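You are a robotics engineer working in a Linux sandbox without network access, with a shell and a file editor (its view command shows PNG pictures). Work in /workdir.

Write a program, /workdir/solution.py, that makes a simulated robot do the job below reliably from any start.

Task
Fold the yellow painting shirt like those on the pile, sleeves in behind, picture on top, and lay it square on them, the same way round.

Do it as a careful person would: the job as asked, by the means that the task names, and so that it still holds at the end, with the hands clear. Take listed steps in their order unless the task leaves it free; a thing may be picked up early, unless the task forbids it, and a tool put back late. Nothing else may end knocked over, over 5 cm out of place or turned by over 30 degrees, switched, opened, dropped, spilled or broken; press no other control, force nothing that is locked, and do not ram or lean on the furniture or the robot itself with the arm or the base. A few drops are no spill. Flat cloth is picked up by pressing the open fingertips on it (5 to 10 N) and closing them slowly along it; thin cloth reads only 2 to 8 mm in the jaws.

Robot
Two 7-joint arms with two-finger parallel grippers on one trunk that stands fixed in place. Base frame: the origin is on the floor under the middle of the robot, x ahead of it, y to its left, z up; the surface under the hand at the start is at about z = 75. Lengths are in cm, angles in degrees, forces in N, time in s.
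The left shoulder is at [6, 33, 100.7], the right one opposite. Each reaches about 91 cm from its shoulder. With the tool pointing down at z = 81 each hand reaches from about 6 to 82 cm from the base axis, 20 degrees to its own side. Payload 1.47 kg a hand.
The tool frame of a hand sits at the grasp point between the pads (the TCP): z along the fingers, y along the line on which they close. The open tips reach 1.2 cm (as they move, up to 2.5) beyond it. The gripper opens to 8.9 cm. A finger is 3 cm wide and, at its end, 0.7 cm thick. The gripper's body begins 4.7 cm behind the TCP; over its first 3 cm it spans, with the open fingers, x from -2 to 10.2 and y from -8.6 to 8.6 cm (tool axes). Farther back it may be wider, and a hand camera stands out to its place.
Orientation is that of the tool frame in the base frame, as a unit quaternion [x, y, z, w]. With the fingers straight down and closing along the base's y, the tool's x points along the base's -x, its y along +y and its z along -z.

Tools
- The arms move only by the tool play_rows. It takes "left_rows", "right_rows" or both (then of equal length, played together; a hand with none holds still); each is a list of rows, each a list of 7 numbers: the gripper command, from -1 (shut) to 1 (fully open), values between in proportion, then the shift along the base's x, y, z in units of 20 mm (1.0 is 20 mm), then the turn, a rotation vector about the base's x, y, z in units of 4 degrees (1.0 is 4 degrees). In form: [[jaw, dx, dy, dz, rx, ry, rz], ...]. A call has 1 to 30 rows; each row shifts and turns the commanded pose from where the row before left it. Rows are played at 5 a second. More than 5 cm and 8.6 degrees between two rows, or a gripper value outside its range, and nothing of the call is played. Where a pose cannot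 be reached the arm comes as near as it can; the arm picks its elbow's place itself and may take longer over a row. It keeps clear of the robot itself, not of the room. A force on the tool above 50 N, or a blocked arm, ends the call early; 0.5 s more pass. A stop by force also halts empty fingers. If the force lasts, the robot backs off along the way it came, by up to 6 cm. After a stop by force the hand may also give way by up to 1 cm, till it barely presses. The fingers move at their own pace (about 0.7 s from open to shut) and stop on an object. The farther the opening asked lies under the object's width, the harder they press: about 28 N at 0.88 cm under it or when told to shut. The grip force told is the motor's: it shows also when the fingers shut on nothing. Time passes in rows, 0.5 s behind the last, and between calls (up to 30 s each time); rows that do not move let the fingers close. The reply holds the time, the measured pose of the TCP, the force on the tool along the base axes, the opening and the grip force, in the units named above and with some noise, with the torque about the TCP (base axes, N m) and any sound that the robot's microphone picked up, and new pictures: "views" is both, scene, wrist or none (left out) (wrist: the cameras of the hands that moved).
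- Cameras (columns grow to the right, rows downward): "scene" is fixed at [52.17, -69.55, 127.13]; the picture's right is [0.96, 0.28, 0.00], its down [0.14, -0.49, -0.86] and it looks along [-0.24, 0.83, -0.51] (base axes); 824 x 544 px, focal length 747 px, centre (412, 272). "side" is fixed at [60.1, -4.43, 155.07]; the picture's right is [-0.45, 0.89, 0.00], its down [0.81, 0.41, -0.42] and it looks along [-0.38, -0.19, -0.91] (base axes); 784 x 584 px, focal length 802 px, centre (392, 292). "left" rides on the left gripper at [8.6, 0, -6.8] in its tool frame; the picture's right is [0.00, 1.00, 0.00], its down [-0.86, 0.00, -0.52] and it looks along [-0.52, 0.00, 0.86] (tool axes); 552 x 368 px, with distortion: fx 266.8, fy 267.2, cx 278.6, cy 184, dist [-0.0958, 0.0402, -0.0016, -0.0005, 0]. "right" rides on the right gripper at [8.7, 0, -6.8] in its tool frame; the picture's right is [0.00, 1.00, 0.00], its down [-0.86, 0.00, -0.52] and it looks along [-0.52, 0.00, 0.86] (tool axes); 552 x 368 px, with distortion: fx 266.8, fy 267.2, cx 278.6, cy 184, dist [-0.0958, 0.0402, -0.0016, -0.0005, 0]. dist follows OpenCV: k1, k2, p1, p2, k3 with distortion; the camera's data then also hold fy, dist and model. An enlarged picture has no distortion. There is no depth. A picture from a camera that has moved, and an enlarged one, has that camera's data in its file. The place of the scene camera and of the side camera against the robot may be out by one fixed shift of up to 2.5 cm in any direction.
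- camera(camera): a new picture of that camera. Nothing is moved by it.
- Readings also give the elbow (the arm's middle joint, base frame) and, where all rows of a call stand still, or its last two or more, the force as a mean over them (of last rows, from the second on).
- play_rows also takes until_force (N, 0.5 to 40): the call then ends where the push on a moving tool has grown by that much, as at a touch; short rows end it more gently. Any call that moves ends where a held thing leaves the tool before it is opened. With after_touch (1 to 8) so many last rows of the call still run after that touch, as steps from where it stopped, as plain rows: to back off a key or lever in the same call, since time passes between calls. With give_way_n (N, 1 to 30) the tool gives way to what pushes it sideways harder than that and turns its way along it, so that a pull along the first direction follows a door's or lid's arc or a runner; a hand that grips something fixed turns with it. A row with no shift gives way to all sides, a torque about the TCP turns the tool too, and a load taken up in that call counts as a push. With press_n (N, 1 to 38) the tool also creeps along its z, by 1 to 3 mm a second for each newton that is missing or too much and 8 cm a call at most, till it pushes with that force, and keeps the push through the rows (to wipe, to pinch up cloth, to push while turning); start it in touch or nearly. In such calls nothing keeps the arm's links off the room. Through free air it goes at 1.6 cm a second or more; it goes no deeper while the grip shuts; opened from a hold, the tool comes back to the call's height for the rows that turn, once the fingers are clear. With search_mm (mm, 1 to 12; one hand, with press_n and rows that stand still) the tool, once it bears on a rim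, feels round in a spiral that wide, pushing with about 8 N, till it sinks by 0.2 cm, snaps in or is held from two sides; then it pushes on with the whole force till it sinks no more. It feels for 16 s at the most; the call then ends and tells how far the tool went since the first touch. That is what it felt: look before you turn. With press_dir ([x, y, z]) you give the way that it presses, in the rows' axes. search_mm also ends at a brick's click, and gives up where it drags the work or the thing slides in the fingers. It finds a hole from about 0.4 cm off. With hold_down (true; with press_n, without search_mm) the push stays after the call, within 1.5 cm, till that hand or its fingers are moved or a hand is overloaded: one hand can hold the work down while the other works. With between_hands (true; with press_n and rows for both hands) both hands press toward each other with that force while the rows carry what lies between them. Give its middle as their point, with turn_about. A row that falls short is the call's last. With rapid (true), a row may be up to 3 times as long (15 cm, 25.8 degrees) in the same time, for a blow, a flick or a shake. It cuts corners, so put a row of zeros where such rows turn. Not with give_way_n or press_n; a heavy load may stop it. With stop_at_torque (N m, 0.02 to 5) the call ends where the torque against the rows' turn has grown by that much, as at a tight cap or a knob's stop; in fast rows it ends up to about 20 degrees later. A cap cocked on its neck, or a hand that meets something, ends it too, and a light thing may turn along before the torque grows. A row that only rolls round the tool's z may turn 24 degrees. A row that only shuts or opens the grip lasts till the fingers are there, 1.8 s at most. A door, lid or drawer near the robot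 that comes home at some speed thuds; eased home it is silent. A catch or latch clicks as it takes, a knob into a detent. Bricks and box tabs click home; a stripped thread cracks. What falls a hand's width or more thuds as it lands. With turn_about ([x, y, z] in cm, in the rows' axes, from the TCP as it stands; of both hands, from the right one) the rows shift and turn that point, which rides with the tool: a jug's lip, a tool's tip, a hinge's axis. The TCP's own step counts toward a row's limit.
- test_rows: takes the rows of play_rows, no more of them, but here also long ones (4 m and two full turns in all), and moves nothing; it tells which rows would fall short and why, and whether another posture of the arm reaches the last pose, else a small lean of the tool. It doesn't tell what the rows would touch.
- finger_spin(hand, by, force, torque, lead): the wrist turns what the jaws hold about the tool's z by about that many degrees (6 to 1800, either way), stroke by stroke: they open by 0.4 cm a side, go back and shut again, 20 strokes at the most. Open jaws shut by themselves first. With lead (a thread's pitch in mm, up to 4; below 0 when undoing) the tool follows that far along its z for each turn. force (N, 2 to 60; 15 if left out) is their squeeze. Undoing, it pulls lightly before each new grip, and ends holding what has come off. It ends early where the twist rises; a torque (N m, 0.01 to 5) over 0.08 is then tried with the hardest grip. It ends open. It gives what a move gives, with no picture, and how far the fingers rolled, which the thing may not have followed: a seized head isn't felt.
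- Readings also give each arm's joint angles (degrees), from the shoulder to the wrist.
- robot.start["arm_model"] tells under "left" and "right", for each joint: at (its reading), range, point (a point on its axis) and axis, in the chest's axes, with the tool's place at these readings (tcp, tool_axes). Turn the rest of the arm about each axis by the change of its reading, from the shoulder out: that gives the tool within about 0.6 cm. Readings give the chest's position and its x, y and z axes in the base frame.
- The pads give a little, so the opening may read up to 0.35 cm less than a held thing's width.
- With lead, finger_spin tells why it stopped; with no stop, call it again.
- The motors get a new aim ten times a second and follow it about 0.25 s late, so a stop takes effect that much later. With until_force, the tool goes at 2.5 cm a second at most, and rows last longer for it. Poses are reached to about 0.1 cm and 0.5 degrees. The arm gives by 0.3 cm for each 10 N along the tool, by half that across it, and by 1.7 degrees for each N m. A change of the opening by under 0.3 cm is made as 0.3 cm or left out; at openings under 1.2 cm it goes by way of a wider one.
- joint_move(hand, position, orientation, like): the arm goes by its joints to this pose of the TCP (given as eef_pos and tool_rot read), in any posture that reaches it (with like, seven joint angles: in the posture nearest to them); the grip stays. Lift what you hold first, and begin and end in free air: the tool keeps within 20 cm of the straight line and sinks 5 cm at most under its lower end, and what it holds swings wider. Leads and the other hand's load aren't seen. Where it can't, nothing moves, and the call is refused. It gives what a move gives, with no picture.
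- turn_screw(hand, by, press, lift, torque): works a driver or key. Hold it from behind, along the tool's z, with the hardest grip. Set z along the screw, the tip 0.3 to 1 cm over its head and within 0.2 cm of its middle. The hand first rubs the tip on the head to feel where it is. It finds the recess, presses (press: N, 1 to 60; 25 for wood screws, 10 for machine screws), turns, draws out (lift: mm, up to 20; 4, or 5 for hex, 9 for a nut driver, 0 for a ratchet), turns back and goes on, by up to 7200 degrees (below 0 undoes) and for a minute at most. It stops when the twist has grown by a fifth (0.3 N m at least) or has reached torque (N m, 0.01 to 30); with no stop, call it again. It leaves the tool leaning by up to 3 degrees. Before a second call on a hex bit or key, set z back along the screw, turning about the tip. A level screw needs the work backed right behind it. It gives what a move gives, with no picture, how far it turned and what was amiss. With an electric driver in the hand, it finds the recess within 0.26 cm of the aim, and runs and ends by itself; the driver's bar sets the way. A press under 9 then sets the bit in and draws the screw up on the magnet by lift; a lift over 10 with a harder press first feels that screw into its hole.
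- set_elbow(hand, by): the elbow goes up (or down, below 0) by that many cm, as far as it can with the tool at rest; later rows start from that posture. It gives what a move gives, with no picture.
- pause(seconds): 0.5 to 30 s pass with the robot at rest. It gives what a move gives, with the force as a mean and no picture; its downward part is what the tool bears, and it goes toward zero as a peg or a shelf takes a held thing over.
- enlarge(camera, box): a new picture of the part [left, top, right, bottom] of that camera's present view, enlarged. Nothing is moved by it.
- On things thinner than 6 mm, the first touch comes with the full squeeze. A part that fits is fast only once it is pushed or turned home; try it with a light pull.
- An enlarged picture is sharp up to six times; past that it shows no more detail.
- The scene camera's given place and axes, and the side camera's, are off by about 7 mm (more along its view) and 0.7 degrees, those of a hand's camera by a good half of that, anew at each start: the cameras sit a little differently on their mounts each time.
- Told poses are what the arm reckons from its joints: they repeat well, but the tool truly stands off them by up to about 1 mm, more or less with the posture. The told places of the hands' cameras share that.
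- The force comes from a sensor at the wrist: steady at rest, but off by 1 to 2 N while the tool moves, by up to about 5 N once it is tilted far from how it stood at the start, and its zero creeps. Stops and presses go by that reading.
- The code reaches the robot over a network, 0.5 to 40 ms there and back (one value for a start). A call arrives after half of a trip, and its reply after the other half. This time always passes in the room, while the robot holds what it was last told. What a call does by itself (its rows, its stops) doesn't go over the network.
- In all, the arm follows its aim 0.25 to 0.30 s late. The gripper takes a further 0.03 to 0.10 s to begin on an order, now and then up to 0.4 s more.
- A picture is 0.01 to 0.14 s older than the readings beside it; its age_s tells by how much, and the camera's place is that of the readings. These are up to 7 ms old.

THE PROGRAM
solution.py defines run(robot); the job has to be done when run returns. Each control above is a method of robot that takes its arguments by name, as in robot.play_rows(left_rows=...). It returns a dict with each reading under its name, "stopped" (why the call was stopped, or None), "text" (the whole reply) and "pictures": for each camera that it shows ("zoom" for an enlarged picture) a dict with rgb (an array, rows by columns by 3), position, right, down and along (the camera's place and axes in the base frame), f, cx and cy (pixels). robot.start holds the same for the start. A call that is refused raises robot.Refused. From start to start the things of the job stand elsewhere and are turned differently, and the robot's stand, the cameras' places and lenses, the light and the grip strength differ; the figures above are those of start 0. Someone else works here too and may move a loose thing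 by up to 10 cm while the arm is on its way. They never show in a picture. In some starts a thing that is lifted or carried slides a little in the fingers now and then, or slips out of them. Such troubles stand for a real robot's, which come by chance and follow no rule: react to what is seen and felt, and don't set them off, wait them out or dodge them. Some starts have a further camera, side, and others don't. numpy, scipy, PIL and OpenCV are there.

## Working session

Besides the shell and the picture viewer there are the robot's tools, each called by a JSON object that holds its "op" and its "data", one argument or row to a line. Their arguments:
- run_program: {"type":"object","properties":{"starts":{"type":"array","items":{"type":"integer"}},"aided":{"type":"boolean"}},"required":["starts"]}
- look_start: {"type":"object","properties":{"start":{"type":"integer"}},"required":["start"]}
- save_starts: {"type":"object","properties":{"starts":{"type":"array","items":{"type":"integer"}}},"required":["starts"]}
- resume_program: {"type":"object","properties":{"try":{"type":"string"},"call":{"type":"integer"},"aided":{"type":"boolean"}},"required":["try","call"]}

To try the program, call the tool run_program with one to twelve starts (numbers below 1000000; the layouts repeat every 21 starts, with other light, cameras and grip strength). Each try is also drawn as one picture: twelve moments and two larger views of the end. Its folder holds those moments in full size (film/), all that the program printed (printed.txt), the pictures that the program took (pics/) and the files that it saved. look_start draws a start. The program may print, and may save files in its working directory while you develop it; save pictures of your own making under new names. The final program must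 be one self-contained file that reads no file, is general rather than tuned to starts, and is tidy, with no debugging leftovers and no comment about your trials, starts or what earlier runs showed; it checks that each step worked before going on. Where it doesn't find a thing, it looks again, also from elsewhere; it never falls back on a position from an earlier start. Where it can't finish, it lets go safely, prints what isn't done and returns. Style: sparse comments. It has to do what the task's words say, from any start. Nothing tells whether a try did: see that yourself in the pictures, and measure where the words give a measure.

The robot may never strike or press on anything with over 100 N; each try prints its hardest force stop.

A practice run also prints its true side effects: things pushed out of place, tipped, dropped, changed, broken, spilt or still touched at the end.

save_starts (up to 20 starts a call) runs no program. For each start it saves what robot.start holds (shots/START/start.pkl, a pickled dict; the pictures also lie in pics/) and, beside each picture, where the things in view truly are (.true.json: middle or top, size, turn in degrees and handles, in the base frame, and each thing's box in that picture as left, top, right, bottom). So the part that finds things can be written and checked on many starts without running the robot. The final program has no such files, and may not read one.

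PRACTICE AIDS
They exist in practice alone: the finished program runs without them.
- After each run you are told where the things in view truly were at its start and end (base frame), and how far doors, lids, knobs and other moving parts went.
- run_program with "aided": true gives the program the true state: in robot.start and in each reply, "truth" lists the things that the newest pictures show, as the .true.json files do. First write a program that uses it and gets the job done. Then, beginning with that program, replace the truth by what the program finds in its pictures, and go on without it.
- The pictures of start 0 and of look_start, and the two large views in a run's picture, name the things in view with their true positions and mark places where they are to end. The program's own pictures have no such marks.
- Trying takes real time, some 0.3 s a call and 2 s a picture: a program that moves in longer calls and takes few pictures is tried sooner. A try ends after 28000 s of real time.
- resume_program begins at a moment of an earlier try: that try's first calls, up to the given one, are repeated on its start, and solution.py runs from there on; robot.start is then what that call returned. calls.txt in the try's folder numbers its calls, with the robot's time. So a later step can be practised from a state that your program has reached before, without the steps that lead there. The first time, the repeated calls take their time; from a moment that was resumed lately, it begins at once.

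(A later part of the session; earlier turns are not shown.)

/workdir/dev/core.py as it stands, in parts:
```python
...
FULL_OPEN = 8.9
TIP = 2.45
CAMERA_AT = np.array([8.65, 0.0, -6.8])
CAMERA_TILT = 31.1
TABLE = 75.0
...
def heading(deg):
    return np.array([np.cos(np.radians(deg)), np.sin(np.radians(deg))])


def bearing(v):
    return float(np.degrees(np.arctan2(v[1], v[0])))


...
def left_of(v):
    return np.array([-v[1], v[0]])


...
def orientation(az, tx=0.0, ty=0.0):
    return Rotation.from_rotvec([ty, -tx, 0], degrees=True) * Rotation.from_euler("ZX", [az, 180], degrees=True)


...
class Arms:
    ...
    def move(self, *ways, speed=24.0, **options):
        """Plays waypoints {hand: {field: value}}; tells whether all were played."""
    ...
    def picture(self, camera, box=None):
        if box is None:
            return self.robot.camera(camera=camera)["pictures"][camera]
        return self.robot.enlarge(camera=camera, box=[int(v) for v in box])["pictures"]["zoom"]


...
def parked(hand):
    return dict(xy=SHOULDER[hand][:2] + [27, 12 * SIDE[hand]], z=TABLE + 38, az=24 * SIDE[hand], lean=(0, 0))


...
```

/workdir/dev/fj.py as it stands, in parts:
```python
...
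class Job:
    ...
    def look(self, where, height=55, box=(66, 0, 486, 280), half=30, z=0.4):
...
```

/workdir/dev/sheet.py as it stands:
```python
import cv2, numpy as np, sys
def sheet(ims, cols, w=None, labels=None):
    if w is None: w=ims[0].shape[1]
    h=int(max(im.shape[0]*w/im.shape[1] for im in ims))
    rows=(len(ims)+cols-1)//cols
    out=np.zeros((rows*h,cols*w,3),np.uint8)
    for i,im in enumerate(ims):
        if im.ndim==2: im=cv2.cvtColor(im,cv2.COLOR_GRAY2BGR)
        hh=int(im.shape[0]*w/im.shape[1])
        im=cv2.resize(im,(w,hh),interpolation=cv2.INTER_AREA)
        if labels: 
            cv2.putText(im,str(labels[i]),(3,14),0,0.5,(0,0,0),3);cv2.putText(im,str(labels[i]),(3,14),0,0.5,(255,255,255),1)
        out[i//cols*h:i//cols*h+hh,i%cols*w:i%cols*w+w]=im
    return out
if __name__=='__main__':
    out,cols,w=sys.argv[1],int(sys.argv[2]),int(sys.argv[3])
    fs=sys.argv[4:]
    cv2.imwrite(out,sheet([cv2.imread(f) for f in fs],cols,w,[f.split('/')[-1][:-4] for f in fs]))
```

```bash
cd /workdir; cat dev/e3.py; cat dev/mock.py; cat /tmp/m1.py; cat dev/show.py dev/grid.py
```

```text
class Job:
    def __init__(self, robot):
        self.arms = Arms(robot); self.robot = robot; self.nv = 0
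    def survey(self):
        a = self.arms
        spots = {h: np.array([52.0, 28.0 * SIDE[h]]) for h in HANDS}
        a.move({h: viewing_pose(h, spots[h], 68) for h in HANDS})
        views = [View(a.picture(h), (55, 0), TABLE + 2, 90) for h in HANDS]
        pts = []; blobs = []
        for h in HANDS:
            v = View(views[HANDS.index(h)].pic, (55, 0), TABLE, 90)
            pts.append(v.outlines(cv2.morphologyEx((v.table).astype(np.uint8), cv2.MORPH_OPEN, disc(1.5)))[0])
        self.table = hull(np.vstack(pts))
        for v in views:
            for c in v.outlines(v.cloth):
                if depth_in(self.table, centroid(c)) > 0:
                    blobs.append((v.whole(c), np.count_nonzero(v.fill(c) & v.pink) * CELL ** 2, c))
        self.pile = max(blobs, key=lambda b: (b[1] > 10, b[0], b[1]))[2]
        heap = max([b for b in blobs if depth_in(self.pile, centroid(b[2])) < -2], key=lambda b: (b[0], signed_area(b[2])))[2]
        draw(views[1], 'survey', [self.table, self.pile, heap], half=90)
        self.near = np.min(self.table[:, 0]); self.left = self.table[:, 1].max(); self.right = self.pile[:, 1].max()
        log('table', self.near, self.left, self.right)
        self.where = centroid(heap)
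    def look(self, height=66, name=None):
        a = self.arms
        for _ in range(3):
            h = 'left' if self.where[1] > 0 else 'right'
            a.move({h: viewing_pose(h, self.where, height), OTHER[h]: parked(OTHER[h])})
            v = View(a.picture(h, [86, 0, 466, 253]), self.where, TABLE + 0.4)
            c = v.outlines(v.cloth & (cv2.dilate(v.fill(self.pile), disc(2)) == 0))[0]
            self.where = centroid(c)
            if v.whole(c): break
        self.view, self.outline = v, c
        t = self.robot.shirt(); self.nv += 1
        draw(v, name or f'v{self.nv:02d}', [], t['own_corners'] + [t['neck']] if t else [], self.where)
        log('LOOK', self.nv, 'call', self.robot.k, 'area', round(signed_area(c)), 'pink', round(v.pink[v.fill(c)>0].sum()*CELL**2), t and (t['lies_open'], t['own_corners'], t['neck']))
        return c
    def pinch(self, spots, w=4.0, height=None, press=7):
        a = self.arms
        _, poses = plan_pinch(spots)
        if poses is None: raise Trouble('reach')
        log('pinch', {h: (p['p'], round(p['az']), p['lean']) for h, p in poses.items()})
        a.move({h: dict(p, p=p['p'] + [0, 0, 9], w=w) for h, p in poses.items()}, {**{h: dict(p, p=p['p'] + [0, 0, 0.4]) for h, p in poses.items()}, 'speed': 14})
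        a.move({**{h: {} for h in poses}, 'rows': 3}, {**{h: dict(w=0, by=[0.1,0,0]) for h in poses}, 'rows': 7}, {**{h: {} for h in poses}, 'rows': 2}, press_n=press)
    def lay(self, hands, width=None, outwards=False):
        a = self.arms
        y = (self.left + self.right) / 2
        w0 = dist(a.position('left'), a.position('right'))
        def at(x, z, w, **k): return {h: dict(p=[x, y + SIDE[h] * w / 2, z], **k) for h in HANDS}
        end = max(self.near + 6, 32)
        x0 = min(end + 48, 72)
        up = at(min(x0, 60), TABLE + 46, w0 - 1, lean=(0, 0))
        for h in HANDS: up[h]['az'] = a.pose[h][3] + wrap(90 - bearing(a.position('left') - a.position('right')))
        for h in HANDS: up[h]['az'] = np.clip(up[h]['az'], outward(h, up[h]['p']) - 130, outward(h, up[h]['p']) + 130)
        a.move(both(by=[0, 0, 8]), up)
        if width is None:
            a.move(at(min(x0, 60), TABLE + 46, 54), speed=4, until_force=4)
            width = dist(a.position('left'), a.position('right')) - 1.0
        log('width', width)
        a.picture('side')
        a.move(at(x0, TABLE + 44, width), at(end + 4, TABLE + 5.5, width), at(end, TABLE + 3.8, width), {**both(w=5), 'rows': 1}, both(by=[-2, 0, 8]))
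        self.where = np.array([end + 18, y])
def tips(c):
    hl = cv2.approxPolyDP(hull(c).astype(np.float32), 1.2, True)[:, 0].astype(float)
    return hl if signed_area(hl) > 0 else hl[::-1]
def inset(c, p, d=1.6):
    near = c[np.linalg.norm(c - p, axis=1) < 4]
    return p + unit(near.mean(0) - p + 0.01 * unit(centroid(c) - p)) * d
@guarded
def run(robot):
    j = Job(robot); j.survey()
    held = None
    for it in range(4):
        c = j.look(); t = robot.shirt(); A, B = np.array(t['own_corners'])[:2, :2]
        hl = tips(c); n = len(hl); width = None
        if t['lies_open'] > .9 and it > 0: break
        if it > 0 and max(depth_in(c, A), depth_in(c, B)) < 1.2 and dist(A, B) > 18:
            pair = [c[np.argmin(np.linalg.norm(c - q, axis=1))] for q in (A, B)]; log('by truth')
        elif held is None:
            pair = max(((p, q) for p in hl for q in hl), key=lambda e: abs((e[0] - e[1]) @ [0.3, 1]))
        else:
            edges = [(hl[i], hl[(i + k) % n]) for i in range(n) for k in (1, 2) if k == 1 or abs(signed_area([hl[i], hl[(i + 1) % n], hl[(i + 2) % n]])) < 40]
            edges = [e for e in edges if max(e[0][0], e[1][0]) > max(j.near, 26) + 16 and plan_pinch({h: (p, 90) for h, p in zip(HANDS, sorted(e, key=lambda p: -p[1]))})[1]]
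            pair = max(edges or [(hl[np.argmax(hl[:, 1])], hl[np.argmin(hl[:, 1])])], key=lambda e: dist(*e))
        pair = sorted(pair, key=lambda p: -p[1])
        if abs(pair[0][1] - pair[1][1]) < abs(pair[0][0] - pair[1][0]) * .4:
            log('radial pair')
        az = bearing(pair[0] - pair[1])
        j.pinch({h: (inset(c, p), az) for h, p in zip(HANDS, pair)})
        j.lay(HANDS); held = True
    else: j.look()
import sys, os, json, glob, importlib.util
sys.path.insert(0,'/workdir/dev')
from kin import *
class Refused(Exception): pass
TEE=np.array([(15.5,0),(15.5,26),(19,24.5),(24,33),(14,39),(6,42),(0,40.5),(-6,42),(-14,39),(-24,33),(-19,24.5),(-15.5,26),(-15.5,0)],float)
class Mock:
    Refused=Refused
    def __init__(s,n,table=None):
        s.start=pickle.load(open(f'/workdir/shots/{n}/start.pkl','rb')); th={}
        for f in glob.glob(f'/workdir/shots/{n}/pics/*.true.json')+glob.glob(f'/workdir/shots/{(n+21)%42 if (n+21)%42<40 else n}/pics/*.true.json'):
            for t in json.load(open(f))['things']: th[(t['name'],t['centre'][2])]=t
        s.things=list(th.values()); s.start['truth']=s.things; s.start.setdefault('text','')
        s.q={h:np.array(s.start[h+'_joint angles']) for h in HANDS}; s.w={h:8.9 for h in HANDS}; s.t=0
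        sh=thing(s.things,'yellow')[0]; s.cloth=np.array(sh['corners'])[:,:2]; s.pink=None
        s.pile=max(thing(s.things,'folded'),key=lambda t:t['centre'][2])
        T=json.load(open('/workdir/dev/tables.json')); s.table=T[n%21]
    def state(s,**k):
        d=dict(clock=s.t,stopped=None,text='',pictures={},truth=s.things,**k)
        for h in HANDS:
            p,R,_,_=K[h].fk(s.q[h]); d.update({h+'_eef_pos':p.tolist(),h+'_tool_rot':Rot.from_matrix(R).as_quat().tolist(),h+'_force':[0,0,0],h+'_gripper_width':max(.3,s.w[h]),h+'_gripper_force':20 if s.w[h]<.3 else 0,h+'_joint angles':s.q[h].tolist()})
        return d
    def play_rows(s,left_rows=None,right_rows=None,**k):
        lim=3 if k.get('rapid') else 1
        for h,rows in(('left',left_rows),('right',right_rows)):
            if rows is None: continue
            assert 1<=len(rows)<=30
            p,R,_,_=K[h].fk(s.q[h]); R=Rot.from_matrix(R); worst=0
            for r in rows:
                r=np.array(r); assert abs(r[0])<=1 and np.linalg.norm(r[1:4])<=2.5*lim and np.linalg.norm(r[4:])<=2.15*lim
                p=p+2*r[1:4]; R=Rot.from_rotvec(4*r[4:],degrees=True)*R; s.q[h],e=K[h].ik(s.q[h],p,R); s.w[h]=(r[0]+1)*4.45; worst=max(worst,e)
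            if worst>.6: print(f'!!! {h} short by {worst:.1f} -> {p} {np.round(s.q[h])}')
            n=len(rows)
        if left_rows and right_rows: assert len(left_rows)==len(right_rows)
        s.t+=n*.2+.5
        d=s.state()
        if k.get('until_force'): d['stopped']='force'
        return d
    def test_rows(s,**k): return dict(text="")
    def pause(s,seconds): s.t+=seconds; return s.state()
    def cam(s,c,box=None):
        if c in HANDS:
            p,R,_,_=K[c].fk(s.q[c]); C=R@np.array([[0,1,0],[-.8565,0,-.5162],[-.5162,0,.8565]]).T
            pic=dict(position=p+R@CAMP,right=C[:,0],down=C[:,1],along=C[:,2],f=267.,cx=276.,cy=184.)
        else: pic={k:v for k,v in s.start['pictures'][c].items()}
        if box is not None:
            z=min(552/(box[2]-box[0]),368/(box[3]-box[1])); pic.update(f=pic['f']*z,cx=276-((box[0]+box[2])/2-pic['cx'])*z,cy=184-((box[1]+box[3])/2-pic['cy'])*z)
        im=np.full((368,552,3),(150,150,140),np.uint8); uv=np.stack(np.meshgrid(np.arange(552),np.arange(368)),-1)
        def paint(poly,z,col):
            X=onplane(pic,uv,z); m=np.zeros((800,1200),np.uint8); cv2.fillPoly(m,[np.round((np.array(poly)+[0,120])[:,::-1]*5).astype(np.int32)],255)
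            im[(cv2.remap(m,((X[...,1]+120)*5).astype(np.float32),(X[...,0]*5).astype(np.float32),1)>127)&(rays(pic,uv)[...,2]<0)]=col
        x0,x1,y0,y1=s.table; paint([(x0,y0),(x1,y0),(x1,y1),(x0,y1)],75,(120,146,124)); paint(s.cloth,75.3,(190,160,76))
        if s.pink is not None: paint(s.pink,75.3,(215,148,130))
        c0=np.array(s.pile['centre'][:2]); u=hd(s.pile['yaw']+90)[:2]; v=hd(s.pile['yaw']+180)[:2]
        paint([c0+u*a+v*b for a,b in[(-11.4,-9.4),(10,-9.4),(11.4,-5),(10.3,0),(11.4,5),(10,9.4),(-11.4,9.4)]],79.2,(190,160,76))
        paint([c0+u*(-6+5*np.cos(t))+v*3.8*np.sin(t) for t in np.arange(0,6.3,.3)],79.2,(215,148,130))
        pic['rgb']=np.clip(im+np.random.randn(368,552,3)*2,0,255).astype(np.uint8); return pic
    def camera(s,camera): return dict(s.state(),pictures={camera:s.cam(camera)})
    def enlarge(s,camera,box): return dict(s.state(),pictures={'zoom':s.cam(camera,box)})
    def flat(s,c,az,face=False):
        u=hd(az)[:2]; v=hd(az-90)[:2]; f=lambda P:np.array(c)+P[:,:1]*v+(P[:,1:]-21)*u
        s.cloth=f(TEE); t=thing(s.things,'yellow')[0]; t['own_corners']=np.c_[s.cloth[[0,-1,3,-4]],[75]*4].tolist()
        s.pink=f(np.array([(4,21),(4,31),(-4,31),(-4,21.)])) if face else None
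def load(f='/workdir/solution.py'):
    sp=importlib.util.spec_from_file_location('sol',f); m=importlib.util.module_from_spec(sp); sp.loader.exec_module(m); return m
if __name__=='__main__':
    m=load()
    for n in map(int,sys.argv[1:]):
        os.makedirs(f'/tmp/mock/0_start{n}',exist_ok=True); os.chdir(f'/tmp/mock/0_start{n}'); print('=====',n); m.run(Mock(n))
import sys,os; sys.path.insert(0,'/workdir/dev')
from mock import *
m=load(); os.makedirs('/tmp/mock/0_start8',exist_ok=True); os.chdir('/tmp/mock/0_start8')
r=Mock(8); r.flat((51,-9),0); thing(r.things,'yellow')[0]['neck']=[71.4,-9,75]; m.run(r)
import sys,glob,os; sys.path.insert(0,'/workdir/dev')
from sheet import *
# show.py rundir-prefix cols width globs...
d=sorted(glob.glob(f'/workdir/runs/{sys.argv[1]}*'))[0]
fs=[f for g in sys.argv[4:] for f in sorted(glob.glob(f'{d}/{g}.jpg')+glob.glob(f'{d}/{g}.png'))]
cv2.imwrite('/workdir/pics/a.png',sheet([cv2.imread(f) for f in fs],int(sys.argv[2]),int(sys.argv[3]),[os.path.basename(f)[:-4] for f in fs]))
import sys,glob,os; sys.path.insert(0,'/workdir/dev')
from sheet import *
# grid.py run width names... [@starts]
run,w=sys.argv[1],int(sys.argv[2]); names=[a for a in sys.argv[3:] if a[0]!='@']; sel=[a[1:] for a in sys.argv[3:] if a[0]=='@']
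ims=[];L=[]
ds=sorted(glob.glob(f'/workdir/runs/{run}_*'),key=lambda d:int(d.split('start')[-1].split('_')[0]))
for d in ds:
    s=d.split('start')[-1]
    if sel and s not in sel: continue
    for n in names:
        f=sorted(glob.glob(f'{d}/{n}.jpg')+glob.glob(f'{d}/{n}.png'))
        ims.append(cv2.imread(f[-1]) if f else np.zeros((20,40,3),np.uint8)); L.append(s+' '+(os.path.basename(f[-1])[:-4] if f else n))
cols=len(names)*max(1,1700//(w*len(names)))
cv2.imwrite('/workdir/pics/a.png',sheet(ims,cols,w,L))
```

View /workdir/start0/pics/000_side.png

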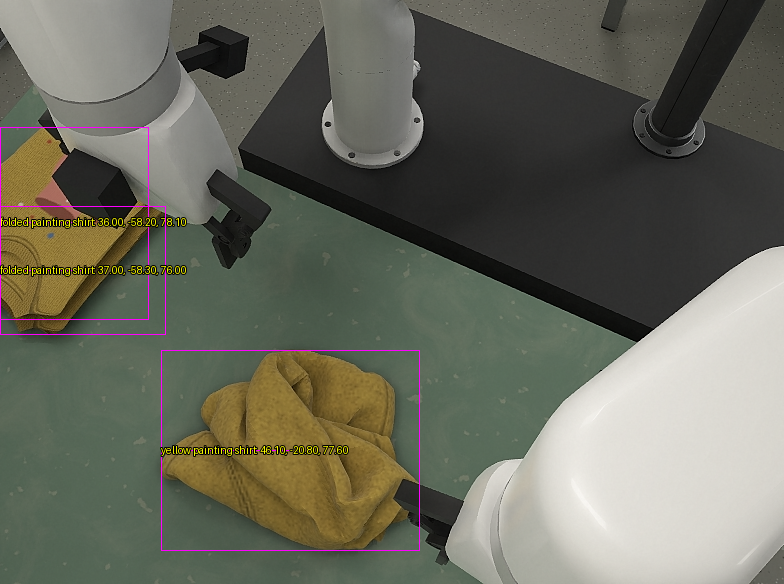

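```bash
cd /workdir; ls runs/008_start8 | head -60; python3 dev/grid.py 008 165 v01 v02 v03 v04 v05; cat runs/015_start8/printed.txt | tail -30; ls runs/015_start8; cat dev/kin.py
```

```text
calls.txt
film
film.png
log.txt
p002.jpg
p002.pkl
p003.jpg
p003.pkl
p005.jpg
p005.pkl
p010.jpg
p010.pkl
p013.jpg
p013.pkl
p018.jpg
p018.pkl
p021.jpg
p021.pkl
p026.jpg
p026.pkl
p029.jpg
p029.pkl
p034.jpg
p034.pkl
p037.jpg
p037.pkl
pics
printed.txt
solution.py
survey.jpg
v01.jpg
v02.jpg
v03.jpg
v04.jpg
v05.jpg
calls.txt
film
film.png
log.txt
p001.jpg
p001.pkl
p010.jpg
p010.pkl
p020.jpg
p020.pkl
p022.jpg
p022.pkl
pics
printed.txt
solution.py
v01.jpg
import sys; sys.path.insert(0,'/workdir/dev')
from lib import *
D=pickle.load(open('/workdir/shots/0/start.pkl','rb'))
class Kin:
    def __init__(s,h):
        m=D['arm_model'][h]; s.at=np.array(m['at']); s.pt=np.array(m['point'])+[0,0,100.7]; s.ax=np.array([unit(a) for a in m['axis']])
        s.tcp=np.array(m['tcp'])+[0,0,100.7]; s.R=Rot.from_matrix(np.array(m['tool_axes']).T).as_matrix(); s.lim=np.array(m['range'])
    def fk(s,q):
        R=np.eye(3); t=np.zeros(3); P=[];A=[]
        for i in range(7):
            P.append(R@s.pt[i]+t);A.append(R@s.ax[i])
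            Ri=cv2.Rodrigues(s.ax[i]*np.radians(q[i]-s.at[i]))[0]
            t=t+R@(s.pt[i]-Ri@s.pt[i]); R=R@Ri
        return R@s.tcp+t,R@s.R,np.array(P),np.array(A)
    def ik(s,q,p,R,it=30):
        q=np.array(q,float);R=R.as_matrix()
        for _ in range(it):
            x,Q,P,A=s.fk(q)
            e=np.r_[p-x,20*cv2.Rodrigues(R@Q.T)[0].ravel()]
            if np.linalg.norm(e)<.05:break
            J=np.r_[np.cross(A,x-P).T,20*A.T]
            dq=np.degrees(J.T@np.linalg.solve(J@J.T+2*np.eye(6),e))
            if _<2:
                N=np.eye(7)-np.linalg.pinv(J)@J; dq+=N@np.array([0,0,-q[2]*.15,0,-q[4]*.15,0,0])
            dq*=min(1,10/np.abs(dq).max())
            q=np.clip(q+dq,s.lim[:,0]+3,s.lim[:,1]-3)
        return q,np.linalg.norm(e)
    def line(s,q,p,R,n=15):
        x,Q,_,_=s.fk(q);Q=Rot.from_matrix(Q);rv=(R*Q.inv()).as_rotvec();w=0
        for i in range(1,n+1):
            q,e=s.ik(q,x+(p-x)*i/n,Rot.from_rotvec(rv*i/n)*Q); w=max(w,e)
        return q,e,w
K={h:Kin(h) for h in HANDS}
if __name__=='__main__':
    k=K['right']
    for yaw,pitch in[(0,0),(0,-30),(30,-45),(45,-60),(60,-60),(90,-60),(60,-90),(90,-90),(0,31)]:
        print('yaw',yaw,'pitch',pitch)
        for x,y in[(25,-10),(35,0),(45,0),(55,0),(65,0),(75,0),(50,20),(60,20),(60,35),(70,20),(50,-20),(65,-20),(80,-20)]:
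            ok=[z for z in range(77,175,5) if k.line(k.at,np.array([x,y,z]),down(yaw,pitch),6)[1]<.3]
            print('   ',(x,y),(ok[0],ok[-1],len(ok)) if ok else None,end='')
        print()
```

View /workdir/pics/a.png

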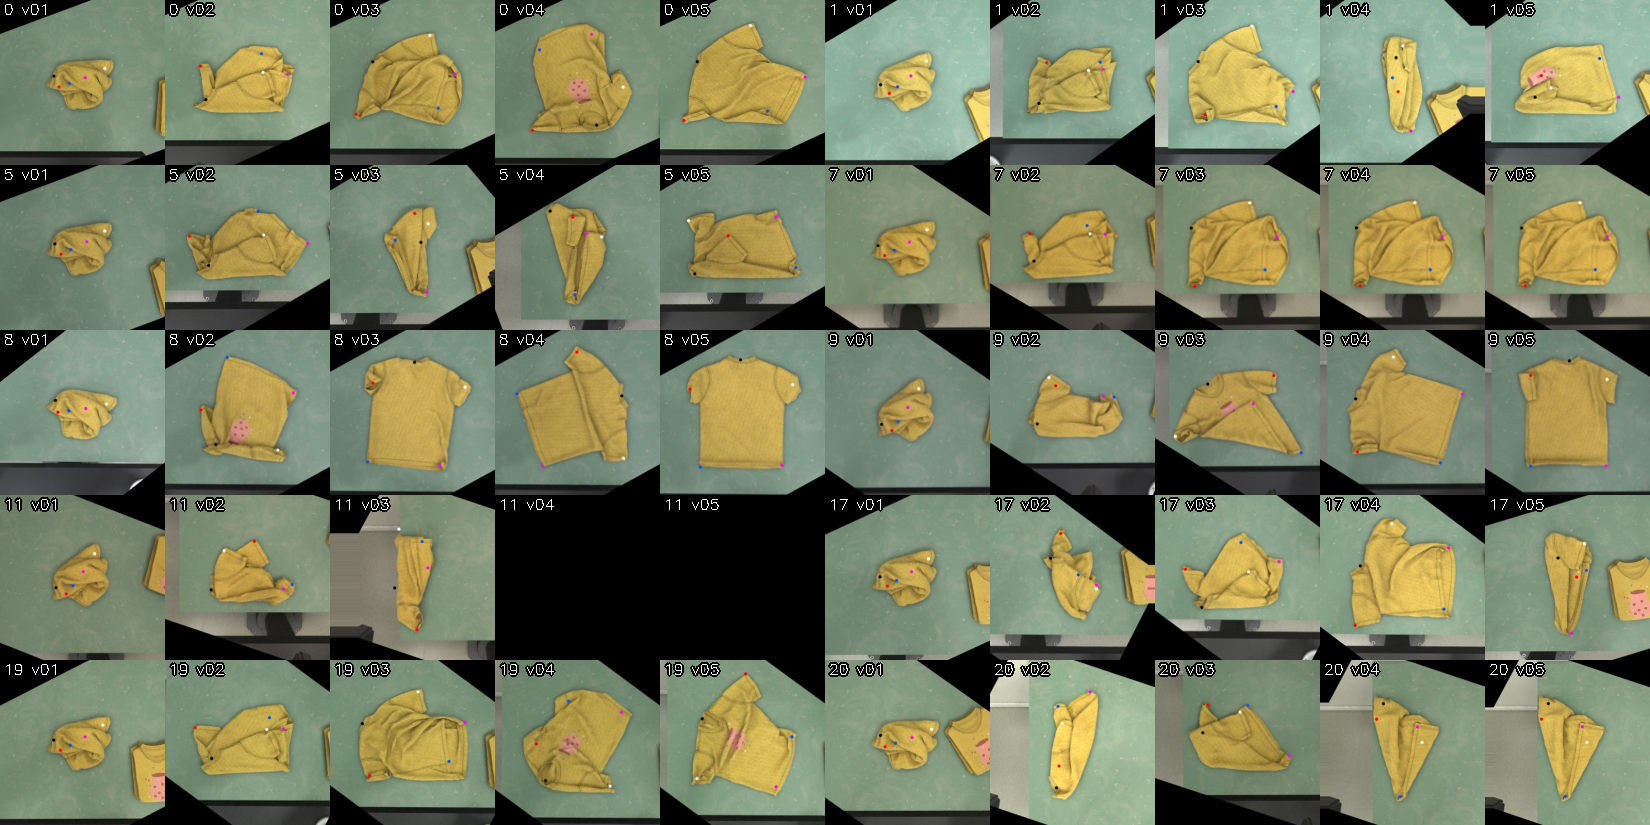

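```bash
cd /workdir; tail -5 runs/015_start8/calls.txt; tail -8 runs/015_start8/log.txt | cut -c1-400; which gcc cc g++ clang tcc; cat > dev/f6.py <<'EOF'

def eye(hand, at, target):
    d = np.subtract(target, at); az = bearing(d); pitch = np.degrees(np.arctan2(np.hypot(*d[:2]), -d[2]))
    lean = heading(az) * (pitch + CAMERA_TILT - 12)
    return dict(p=at - orientation(az, *lean).apply(CAMERA_AT), az=az, lean=lean, w=FULL_OPEN)
@guarded
def run(robot):
    j = Job(robot); a = j.arms; h = 'right'
    P = np.array(j.pile['centre'][:2]); pu = heading(j.pile['yaw'] + 90); pv = left_of(pu)
    D = 4.5; w = D + 1.6
    G = np.array([39.6, -19.4 + D]); v = np.array([0, 1.])
    sweep = np.r_[v * w / 2, 0]
    p = np.r_[G, TABLE + TIP]
    a.move({h: dict(p=p - sweep + [0, 0, 8], az=0, lean=(0, 0), w=w), 'left': parked('left')}, {h: dict(by=[0, 0, -7.2]), 'speed': 14})
    a.move({h: {}, 'rows': 2}, {h: dict(w=0, by=sweep), 'rows': 7}, {h: {}, 'rows': 1}, press_n=9)
    shot = lambda: (a.picture('scene'), a.picture('side'))
    shot()
    def at(u, v_, z, **k): return {h: dict(p=np.r_[P + pu * u + pv * v_, TABLE + TIP + z], **k)}
    a.move({h: dict(by=[0, -2, 2.5])}, at(0.5, 24, 3, az=-6), at(0.5, 15, 9), speed=10)
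    shot()
    a.move(at(0.5, 7, 10), at(0.5, 2, 8.5), speed=8)
    shot()
    a.move(at(0.5, -9.45 + D - 0.5, 5.0), speed=8)
    shot()
    on = np.r_[-pv, 0]
    a.move({h: dict(w=3, by=on * 0.5), 'rows': 2}, {h: dict(by=on * (D + 1.5) + [0, 0, 1.2]), 'rows': 4}, {h: dict(by=[0, 0, 8])})
    j.look(P, 45, (126, 20, 426, 220), z=5)
    shot()
EOF
cat dev/core.py dev/dbg.py dev/fj.py dev/f6.py > solution.py; python3 /tmp/m1.py | tail -12 | cut -c1-200
```

```text
86 208.1 s play_rows
87 210.8 s play_rows
88 210.8 s enlarge
89 215.0 s play_rows
90 215.0 s enlarge
#16 run t=205.8(+1.0,2r) R=52 |r [41.9 -9.9 84.4] e=0.1 F[ 0.3 -0.4 -0.2] w=4.0 J[-20,4,53,136,-5,41,36] 
#17 run t=207.1(+1.3,4r) R=56 |r [45.8 -9.9 78.5] e=0.0 F[-0.5 -0.6  1.3] w=4.0 J[-14,22,44,129,-26,37,49] 
[-0.5 -0.6  1.3]
#18 run t=208.1(+1.0,2r) R=59 |r [ 45.8 -10.   84.5] e=0.1 F[-0.2 -0.6 -0.2] w=4.0 J[-20,13,51,129,-14,44,41] 
#19 run t=210.8(+2.7,10r) R=62 |r [ 33.  -44.9 113. ] e=0.1 F[-0.1 -0.4  0.4] w=4.0 J[-39,-35,10,121,5,93,-6] 
{'name': 'yellow painting shirt', 'centre': [39.2, -9.9, 76.2], 'corners': [[28.5, 0.3, 75.8], [28.3, -19.6, 75.8], [48.8, -18.4, 76.7], [48.4, -0.9, 77.5]], 'top_z': 79.0, 'own_corners': [[28.6, -15.4, 76.7], [28.9, -5.7, 76.6], [39.6, -10.4, 76.9], [40.3, -14.0, 75.8]], 'lies_open': 0.28, 'neck': [28.9, -9.3, 77.0]}
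#21 look t=215.0(+4.2,18r) R=66 |l [ 33.  45. 113.] e=0.1 F[0.  0.2 0. ] w=8.88 J[7,-36,-20,120,-11,95,14] |r [ 33.9 -13.5 110.8] e=0.1 F[-0.2 -0.3  0.2] w=8.85 J[-10,-49,28,133,28,77,-26] 
LOOK 1 call 22 {'corners': [[28.5, 0.3, 75.8], [28.3, -19.6, 75.8], [48.8, -18.4, 76.7], [48.4, -0.9, 77.5]], 'top_z': 79.0, 'own_corners': [[28.6, -15.4, 76.7], [28.9, -5.7, 76.6], [39.6, -10.4, 76.9], [40.3, -14.0, 75.8]], 'lies_open': 0.28, 'neck': [28.9, -9.3, 77.0]}
#2 run t=6.3(+6.3,29r) R=0 |l [ 33.   44.9 113. ] e=0.1 F[0 0 0] w=8.88 J[-20,-34,-2,120,-1,93,2] |r [ 39.6 -18.   78.3] e=0.1 F[0 0 0] w=6.1 J[22,2,3,150,0,28,24] 
#3 run t=8.8(+2.5,10r) R=0 |r [ 39.6 -14.9  78.3] e=0.0 F[0 0 0] w=0.3 J[25,5,3,147,0,28,29] 
#6 run t=12.9(+4.1,18r) R=0 |r [ 50.8 -39.4  86.5] e=0.0 F[0 0 0] w=0.3 J[-1,5,-7,129,1,46,-3] 
#9 run t=15.4(+2.5,10r) R=1 |r [ 49.5 -52.4  85.9] e=0.0 F[0 0 0] w=0.3 J[-16,9,-8,125,2,46,-19] 
#12 run t=17.1(+1.7,6r) R=1 |r [ 48.7 -59.8  82.4] e=0.0 F[0 0 0] w=0.3 J[-26,18,-7,120,3,43,-28] 
#15 run t=19.2(+2.1,8r) R=1 |r [ 48.  -66.2  91.6] e=0.0 F[0 0 0] w=3.0 J[-35,15,-4,106,1,59,-33] 
#16 look t=20.9(+1.7,6r) R=1 |l [ 33.  45. 113.] e=0.0 F[0 0 0] w=8.88 J[-21,-34,-2,120,-1,93,2] |r [ 43.3 -51.6 110.8] e=0.0 F[0 0 0] w=8.9 J[-31,-26,3,125,2,63,-2] 
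LOOK 1 call 17 {'corners': [[29.6, -13.5, 78.1], [44.0, -21.1, 75.7], [46.0, -0.1, 75.8], [29.7, -1.0, 75.5]], 'top_z': 82.3, 'own_corners': [[30.0, -24.5, 75.0], [30.0, 6.5, 75.0], [63.0, -33.0, 75.0which: no gcc in (/usr/local/sbin:/usr/local/bin:/usr/sbin:/usr/bin:/sbin:/bin)
which: no cc in (/usr/local/sbin:/usr/local/bin:/usr/sbin:/usr/bin:/sbin:/bin)
which: no g++ in (/usr/local/sbin:/usr/local/bin:/usr/sbin:/usr/bin:/sbin:/bin)
which: no clang in (/usr/local/sbin:/usr/local/bin:/usr/sbin:/usr/bin:/sbin:/bin)
which: no tcc in (/usr/local/sbin:/usr/local/bin:/usr/sbin:/usr/bin:/sbin:/bin)
```

{"op": "resume_program", "data": {
  "try": "015_start8",
  "call": 89,
  "aided": true
}}

```text
start 8: the program ran to its end; ended at 233 s after 19 calls; force stops 0; side effects: none; picture: runs/016_start8/film.png
truly, at the start (base frame, cm): yellow painting shirt middle [38.5, -8.7, 77.6], its own corners (two of the hem, then the upper outer ends) [[39.9, -10.1, 75.1], [39.1, -3.4, 75.1], [38.5, 0.8, 75.5], [41.7, -18.1, 75.1]], the middle of its top edge [43.1, 1.8, 75.1], 24% lying open; folded painting shirt middle [48.8, -54.3, 78.1], turned -96.0 degrees; folded painting shirt middle [49.8, -54.6, 76.0], turned -99.0 degrees
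truly, at the end (base frame, cm): yellow painting shirt middle [49.4, -54.5, 80.1], its own corners (two of the hem, then the upper outer ends) [[37.4, -59.5, 80.8], [41.0, -45.8, 78.7], [49.2, -54.8, 80.8], [49.4, -58.7, 79.7]], the middle of its top edge [39.3, -54.3, 79.9], 28% lying open; folded painting shirt middle [48.6, -56.8, 78.1], turned -97.0 degrees; folded painting shirt middle [49.6, -57.1, 76.0], turned -100.0 degrees
```

```bash
cd /workdir; cat runs/016_start8/log.txt | cut -c1-330; python3 dev/show.py 016 4 420 'p0*' v01
```

```text
#2 run t=217.4(+2.4,9r) R=4 |l [ 33.  45. 113.] e=0.1 F[-0.1  0.   0.1] w=8.88 J[7,-37,-19,120,-12,94,14] |r [ 39.7 -17.9  78.3] e=0.1 F[-0.4 -0.9  1.8] w=6.13 J[-50,9,72,149,-18,29,38] 
#3 run t=219.9(+2.5,10r) R=19 |r [ 39.9 -14.9  78.5] e=0.3 F[ 0.  -2.4  9.4] w=0.76 J[-40,12,66,146,-22,30,45] 
#6 run t=224.1(+4.2,18r) R=43 |r [ 50.6 -39.4  86.2] e=0.3 F[ 0.  -0.5  0. ] w=0.73 J[-68,10,61,130,-12,46,6] 
#9 run t=226.7(+2.6,10r) R=60 |r [ 49.6 -52.4  85.9] e=0.1 F[0.2 0.5 0.2] w=0.73 J[-75,16,53,124,-17,48,-5] 
#12 run t=228.5(+1.8,6r) R=73 |r [ 48.8 -59.8  82.8] e=0.3 F[0.2 2.2 5.6] w=0.76 J[-75,24,46,119,-23,46,-10] 
#15 run t=230.8(+2.3,8r) R=88 |r [ 47.9 -66.3  91.7] e=0.4 F[-0.3 -0.2  0.2] w=2.97 J[-80,21,47,106,-18,61,-20] 
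#16 look t=232.5(+1.7,6r) R=90 |l [ 33.  45. 113.] e=0.0 F[ 0.1 -0.1  0.1] w=8.88 J[7,-36,-20,120,-11,95,14] |r [ 43.4 -51.5 110.7] e=0.1 F[-0.3 -0.7 -0.3] w=8.88 J[-80,-36,39,123,29,70,-23] 
LOOK 1 call 17 {'corners': [[39.4, -64.0, 79.2], [57.0, -63.2, 80.0], [59.0, -46.8, 81.4], [43.0, -41.2, 75.2]], 'top_z': 84.2, 'own_corners': [[37.4, -59.5, 80.8], [41.0, -45.8, 78.7], [49.2, -54.8, 80.8], [49.4, -58.7, 79.7]], 'lies_open': 0.28, 'neck': [39.3, -54.3, 79.9]}
```

View /workdir/pics/a.png

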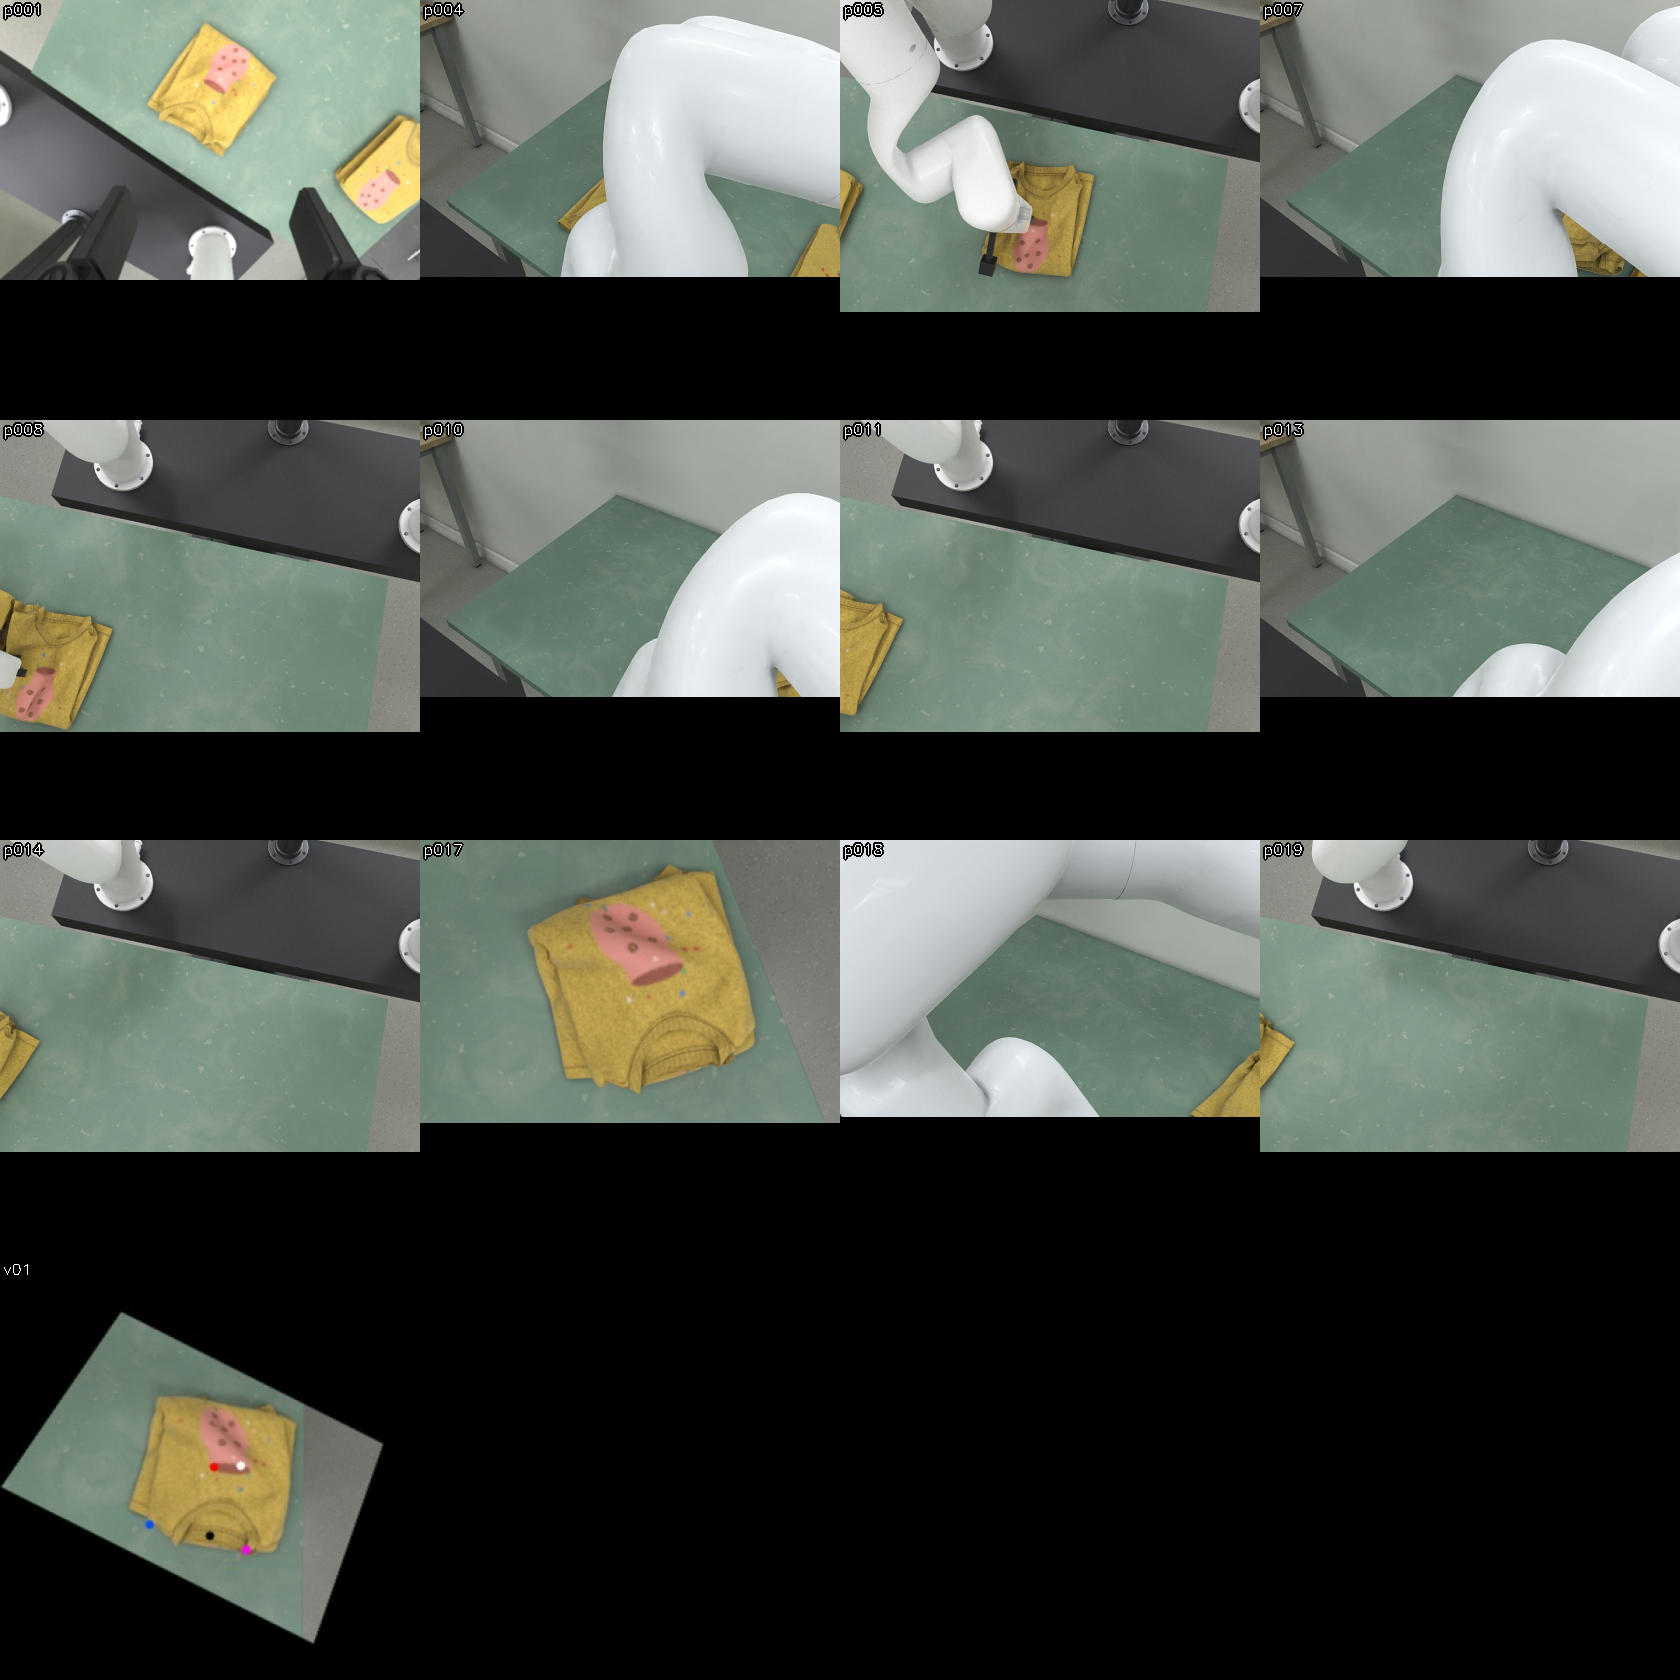

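```bash
cd /workdir; cat > dev/f6.py <<'EOF'

def eye(hand, at, target):
    d = np.subtract(target, at); az = bearing(d); pitch = np.degrees(np.arctan2(np.hypot(*d[:2]), -d[2]))
    lean = heading(az) * (pitch + CAMERA_TILT - 12)
    return dict(p=at - orientation(az, *lean).apply(CAMERA_AT), az=az, lean=lean, w=FULL_OPEN)
@guarded
def run(robot):
    j = Job(robot); a = j.arms; h = 'right'
    P = np.array(j.pile['centre'][:2]); pu = heading(j.pile['yaw'] + 90); pv = left_of(pu)
    D = 5.5; w = D + 1.6
    G = np.array([39.2, -19.4 + D]); v = np.array([0, 1.])
    sweep = np.r_[v * w / 2, 0]
    p = np.r_[G, TABLE + TIP]
    a.move({h: dict(p=p - sweep + [0, 0, 8], az=0, lean=(0, 0), w=w), 'left': eye('left', np.array([36, 4, 104.]), [48, -45, 82])}, {h: dict(by=[0, 0, -7.2]), 'speed': 14})
    a.move({h: {}, 'rows': 2}, {h: dict(w=0, by=sweep), 'rows': 7}, {h: {}, 'rows': 1}, press_n=9)
    shot = lambda: a.picture('left', [176, 50, 376, 200])
    def at(u, v_, z, **k): return {h: dict(p=np.r_[P + pu * u + pv * v_, TABLE + TIP + z], **k)}
    a.move({h: dict(by=[0, -2, 5])}, at(0.5, 22, 12, az=-6), at(0.5, 14, 19.5), speed=10)
    shot(); a.picture(h)
    a.move(at(0.5, 10, 19), at(0.5, 7, 16), speed=8)
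    shot()
    a.move(at(0.5, 0, 9), speed=8)
    shot()
    a.move(at(0.5, -9.45 + D - 0.5, 6.3), speed=8)
    shot()
    on = np.r_[-pv, 0]
    a.move({h: dict(w=3, by=on * 0.5), 'rows': 2}, {h: dict(by=on * (D + 1.5) + [0, 0, 0.7]), 'rows': 4}, {h: dict(by=[0, 0, 8])})
    shot()
    j.look(P, 45, (126, 20, 426, 220), z=5)
EOF
cat dev/core.py dev/dbg.py dev/fj.py dev/f6.py > solution.py; python3 /tmp/m1.py | grep -E '!!!|Error|EXC'
```

```text
(no output)
```

{"op": "resume_program", "data": {
  "try": "015_start8",
  "call": 89,
  "aided": true
}}

```text
start 8: the program ran to its end; ended at 238 s after 16 calls; force stops 0; side effects: none; picture: runs/017_start8/film.png
truly, at the start (base frame, cm): yellow painting shirt middle [38.5, -8.7, 77.6], its own corners (two of the hem, then the upper outer ends) [[39.9, -10.1, 75.1], [39.1, -3.4, 75.1], [38.5, 0.8, 75.5], [41.7, -18.1, 75.1]], the middle of its top edge [43.1, 1.8, 75.1], 24% lying open; folded painting shirt middle [48.8, -54.3, 78.1], turned -96.0 degrees; folded painting shirt middle [49.8, -54.6, 76.0], turned -99.0 degrees
truly, at the end (base frame, cm): yellow painting shirt middle [49.8, -52.3, 79.9], its own corners (two of the hem, then the upper outer ends) [[38.3, -58.2, 80.6], [43.4, -41.3, 76.1], [51.6, -45.1, 79.8], [50.0, -58.9, 79.9]], the middle of its top edge [38.6, -54.9, 79.7], 31% lying open; folded painting shirt middle [48.8, -54.6, 78.1], turned -96.0 degrees; folded painting shirt middle [49.8, -54.8, 76.0], turned -99.0 degrees
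```

```bash
cd /workdir; cat runs/017_start8/log.txt | cut -c1-330; python3 dev/show.py 017 4 420 'p00[2-9]' 'p01*' v01
```

```text
#2 run t=219.7(+4.7,20r) R=6 |l [37.3 -2.  94.9] e=0.1 F[ 3.1 -2.   1.6] w=8.88 J[122,-96,-95,163,9,-30,-106] |r [ 39.2 -17.3  78.2] e=0.1 F[ 0.  -0.3  0.7] w=7.17 J[-80,-8,108,150,17,28,13] 
#3 run t=222.3(+2.6,10r) R=27 |r [ 39.3 -13.7  78.2] e=0.1 F[-0.3 -2.4  8.3] w=0.87 J[-82,-13,115,146,24,30,13] 
#4 run t=226.9(+4.6,20r) R=54 |r [ 50.5 -40.5  96.7] e=0.3 F[-0.1 -0.4 -0.3] w=0.84 J[-63,-5,52,120,4,63,-8] 
#7 run t=228.7(+1.8,6r) R=66 |r [ 50.1 -47.4  93.4] e=0.0 F[-0.1 -0.4 -0.2] w=0.84 J[-65,1,47,122,-1,57,-11] 
#9 run t=230.7(+2.0,7r) R=81 |r [ 49.3 -54.3  86.5] e=0.1 F[-0.2  0.3  0.4] w=0.84 J[-71,14,46,122,-14,49,-10] 
#11 run t=232.0(+1.3,4r) R=92 |r [ 48.9 -58.8  83.7] e=0.0 F[-0.3  0.3  0.2] w=0.84 J[-70,20,41,120,-19,46,-12] 
#13 run t=234.2(+2.2,8r) R=106 |r [ 48.  -66.2  92.4] e=0.1 F[ 0.2 -0.3 -0.3] w=3.0 J[-75,19,42,106,-14,61,-22] 
#15 look t=238.2(+4.0,17r) R=112 |l [ 32.9  44.9 113.1] e=0.1 F[ 0.4  0.2 -0.1] w=8.88 J[6,-37,-19,120,-11,95,14] |r [ 43.2 -51.7 110.8] e=0.1 F[-0.1 -0.5  0.2] w=8.85 J[-75,-34,36,123,26,69,-21] 
LOOK 1 call 16 {'corners': [[40.5, -64.1, 78.1], [57.5, -62.5, 81.0], [59.2, -44.2, 80.7], [44.0, -39.9, 75.2]], 'top_z': 84.0, 'own_corners': [[38.3, -58.2, 80.6], [43.4, -41.3, 76.1], [51.6, -45.1, 79.8], [50.0, -58.9, 79.9]], 'lies_open': 0.31, 'neck': [38.6, -54.9, 79.7]}
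```

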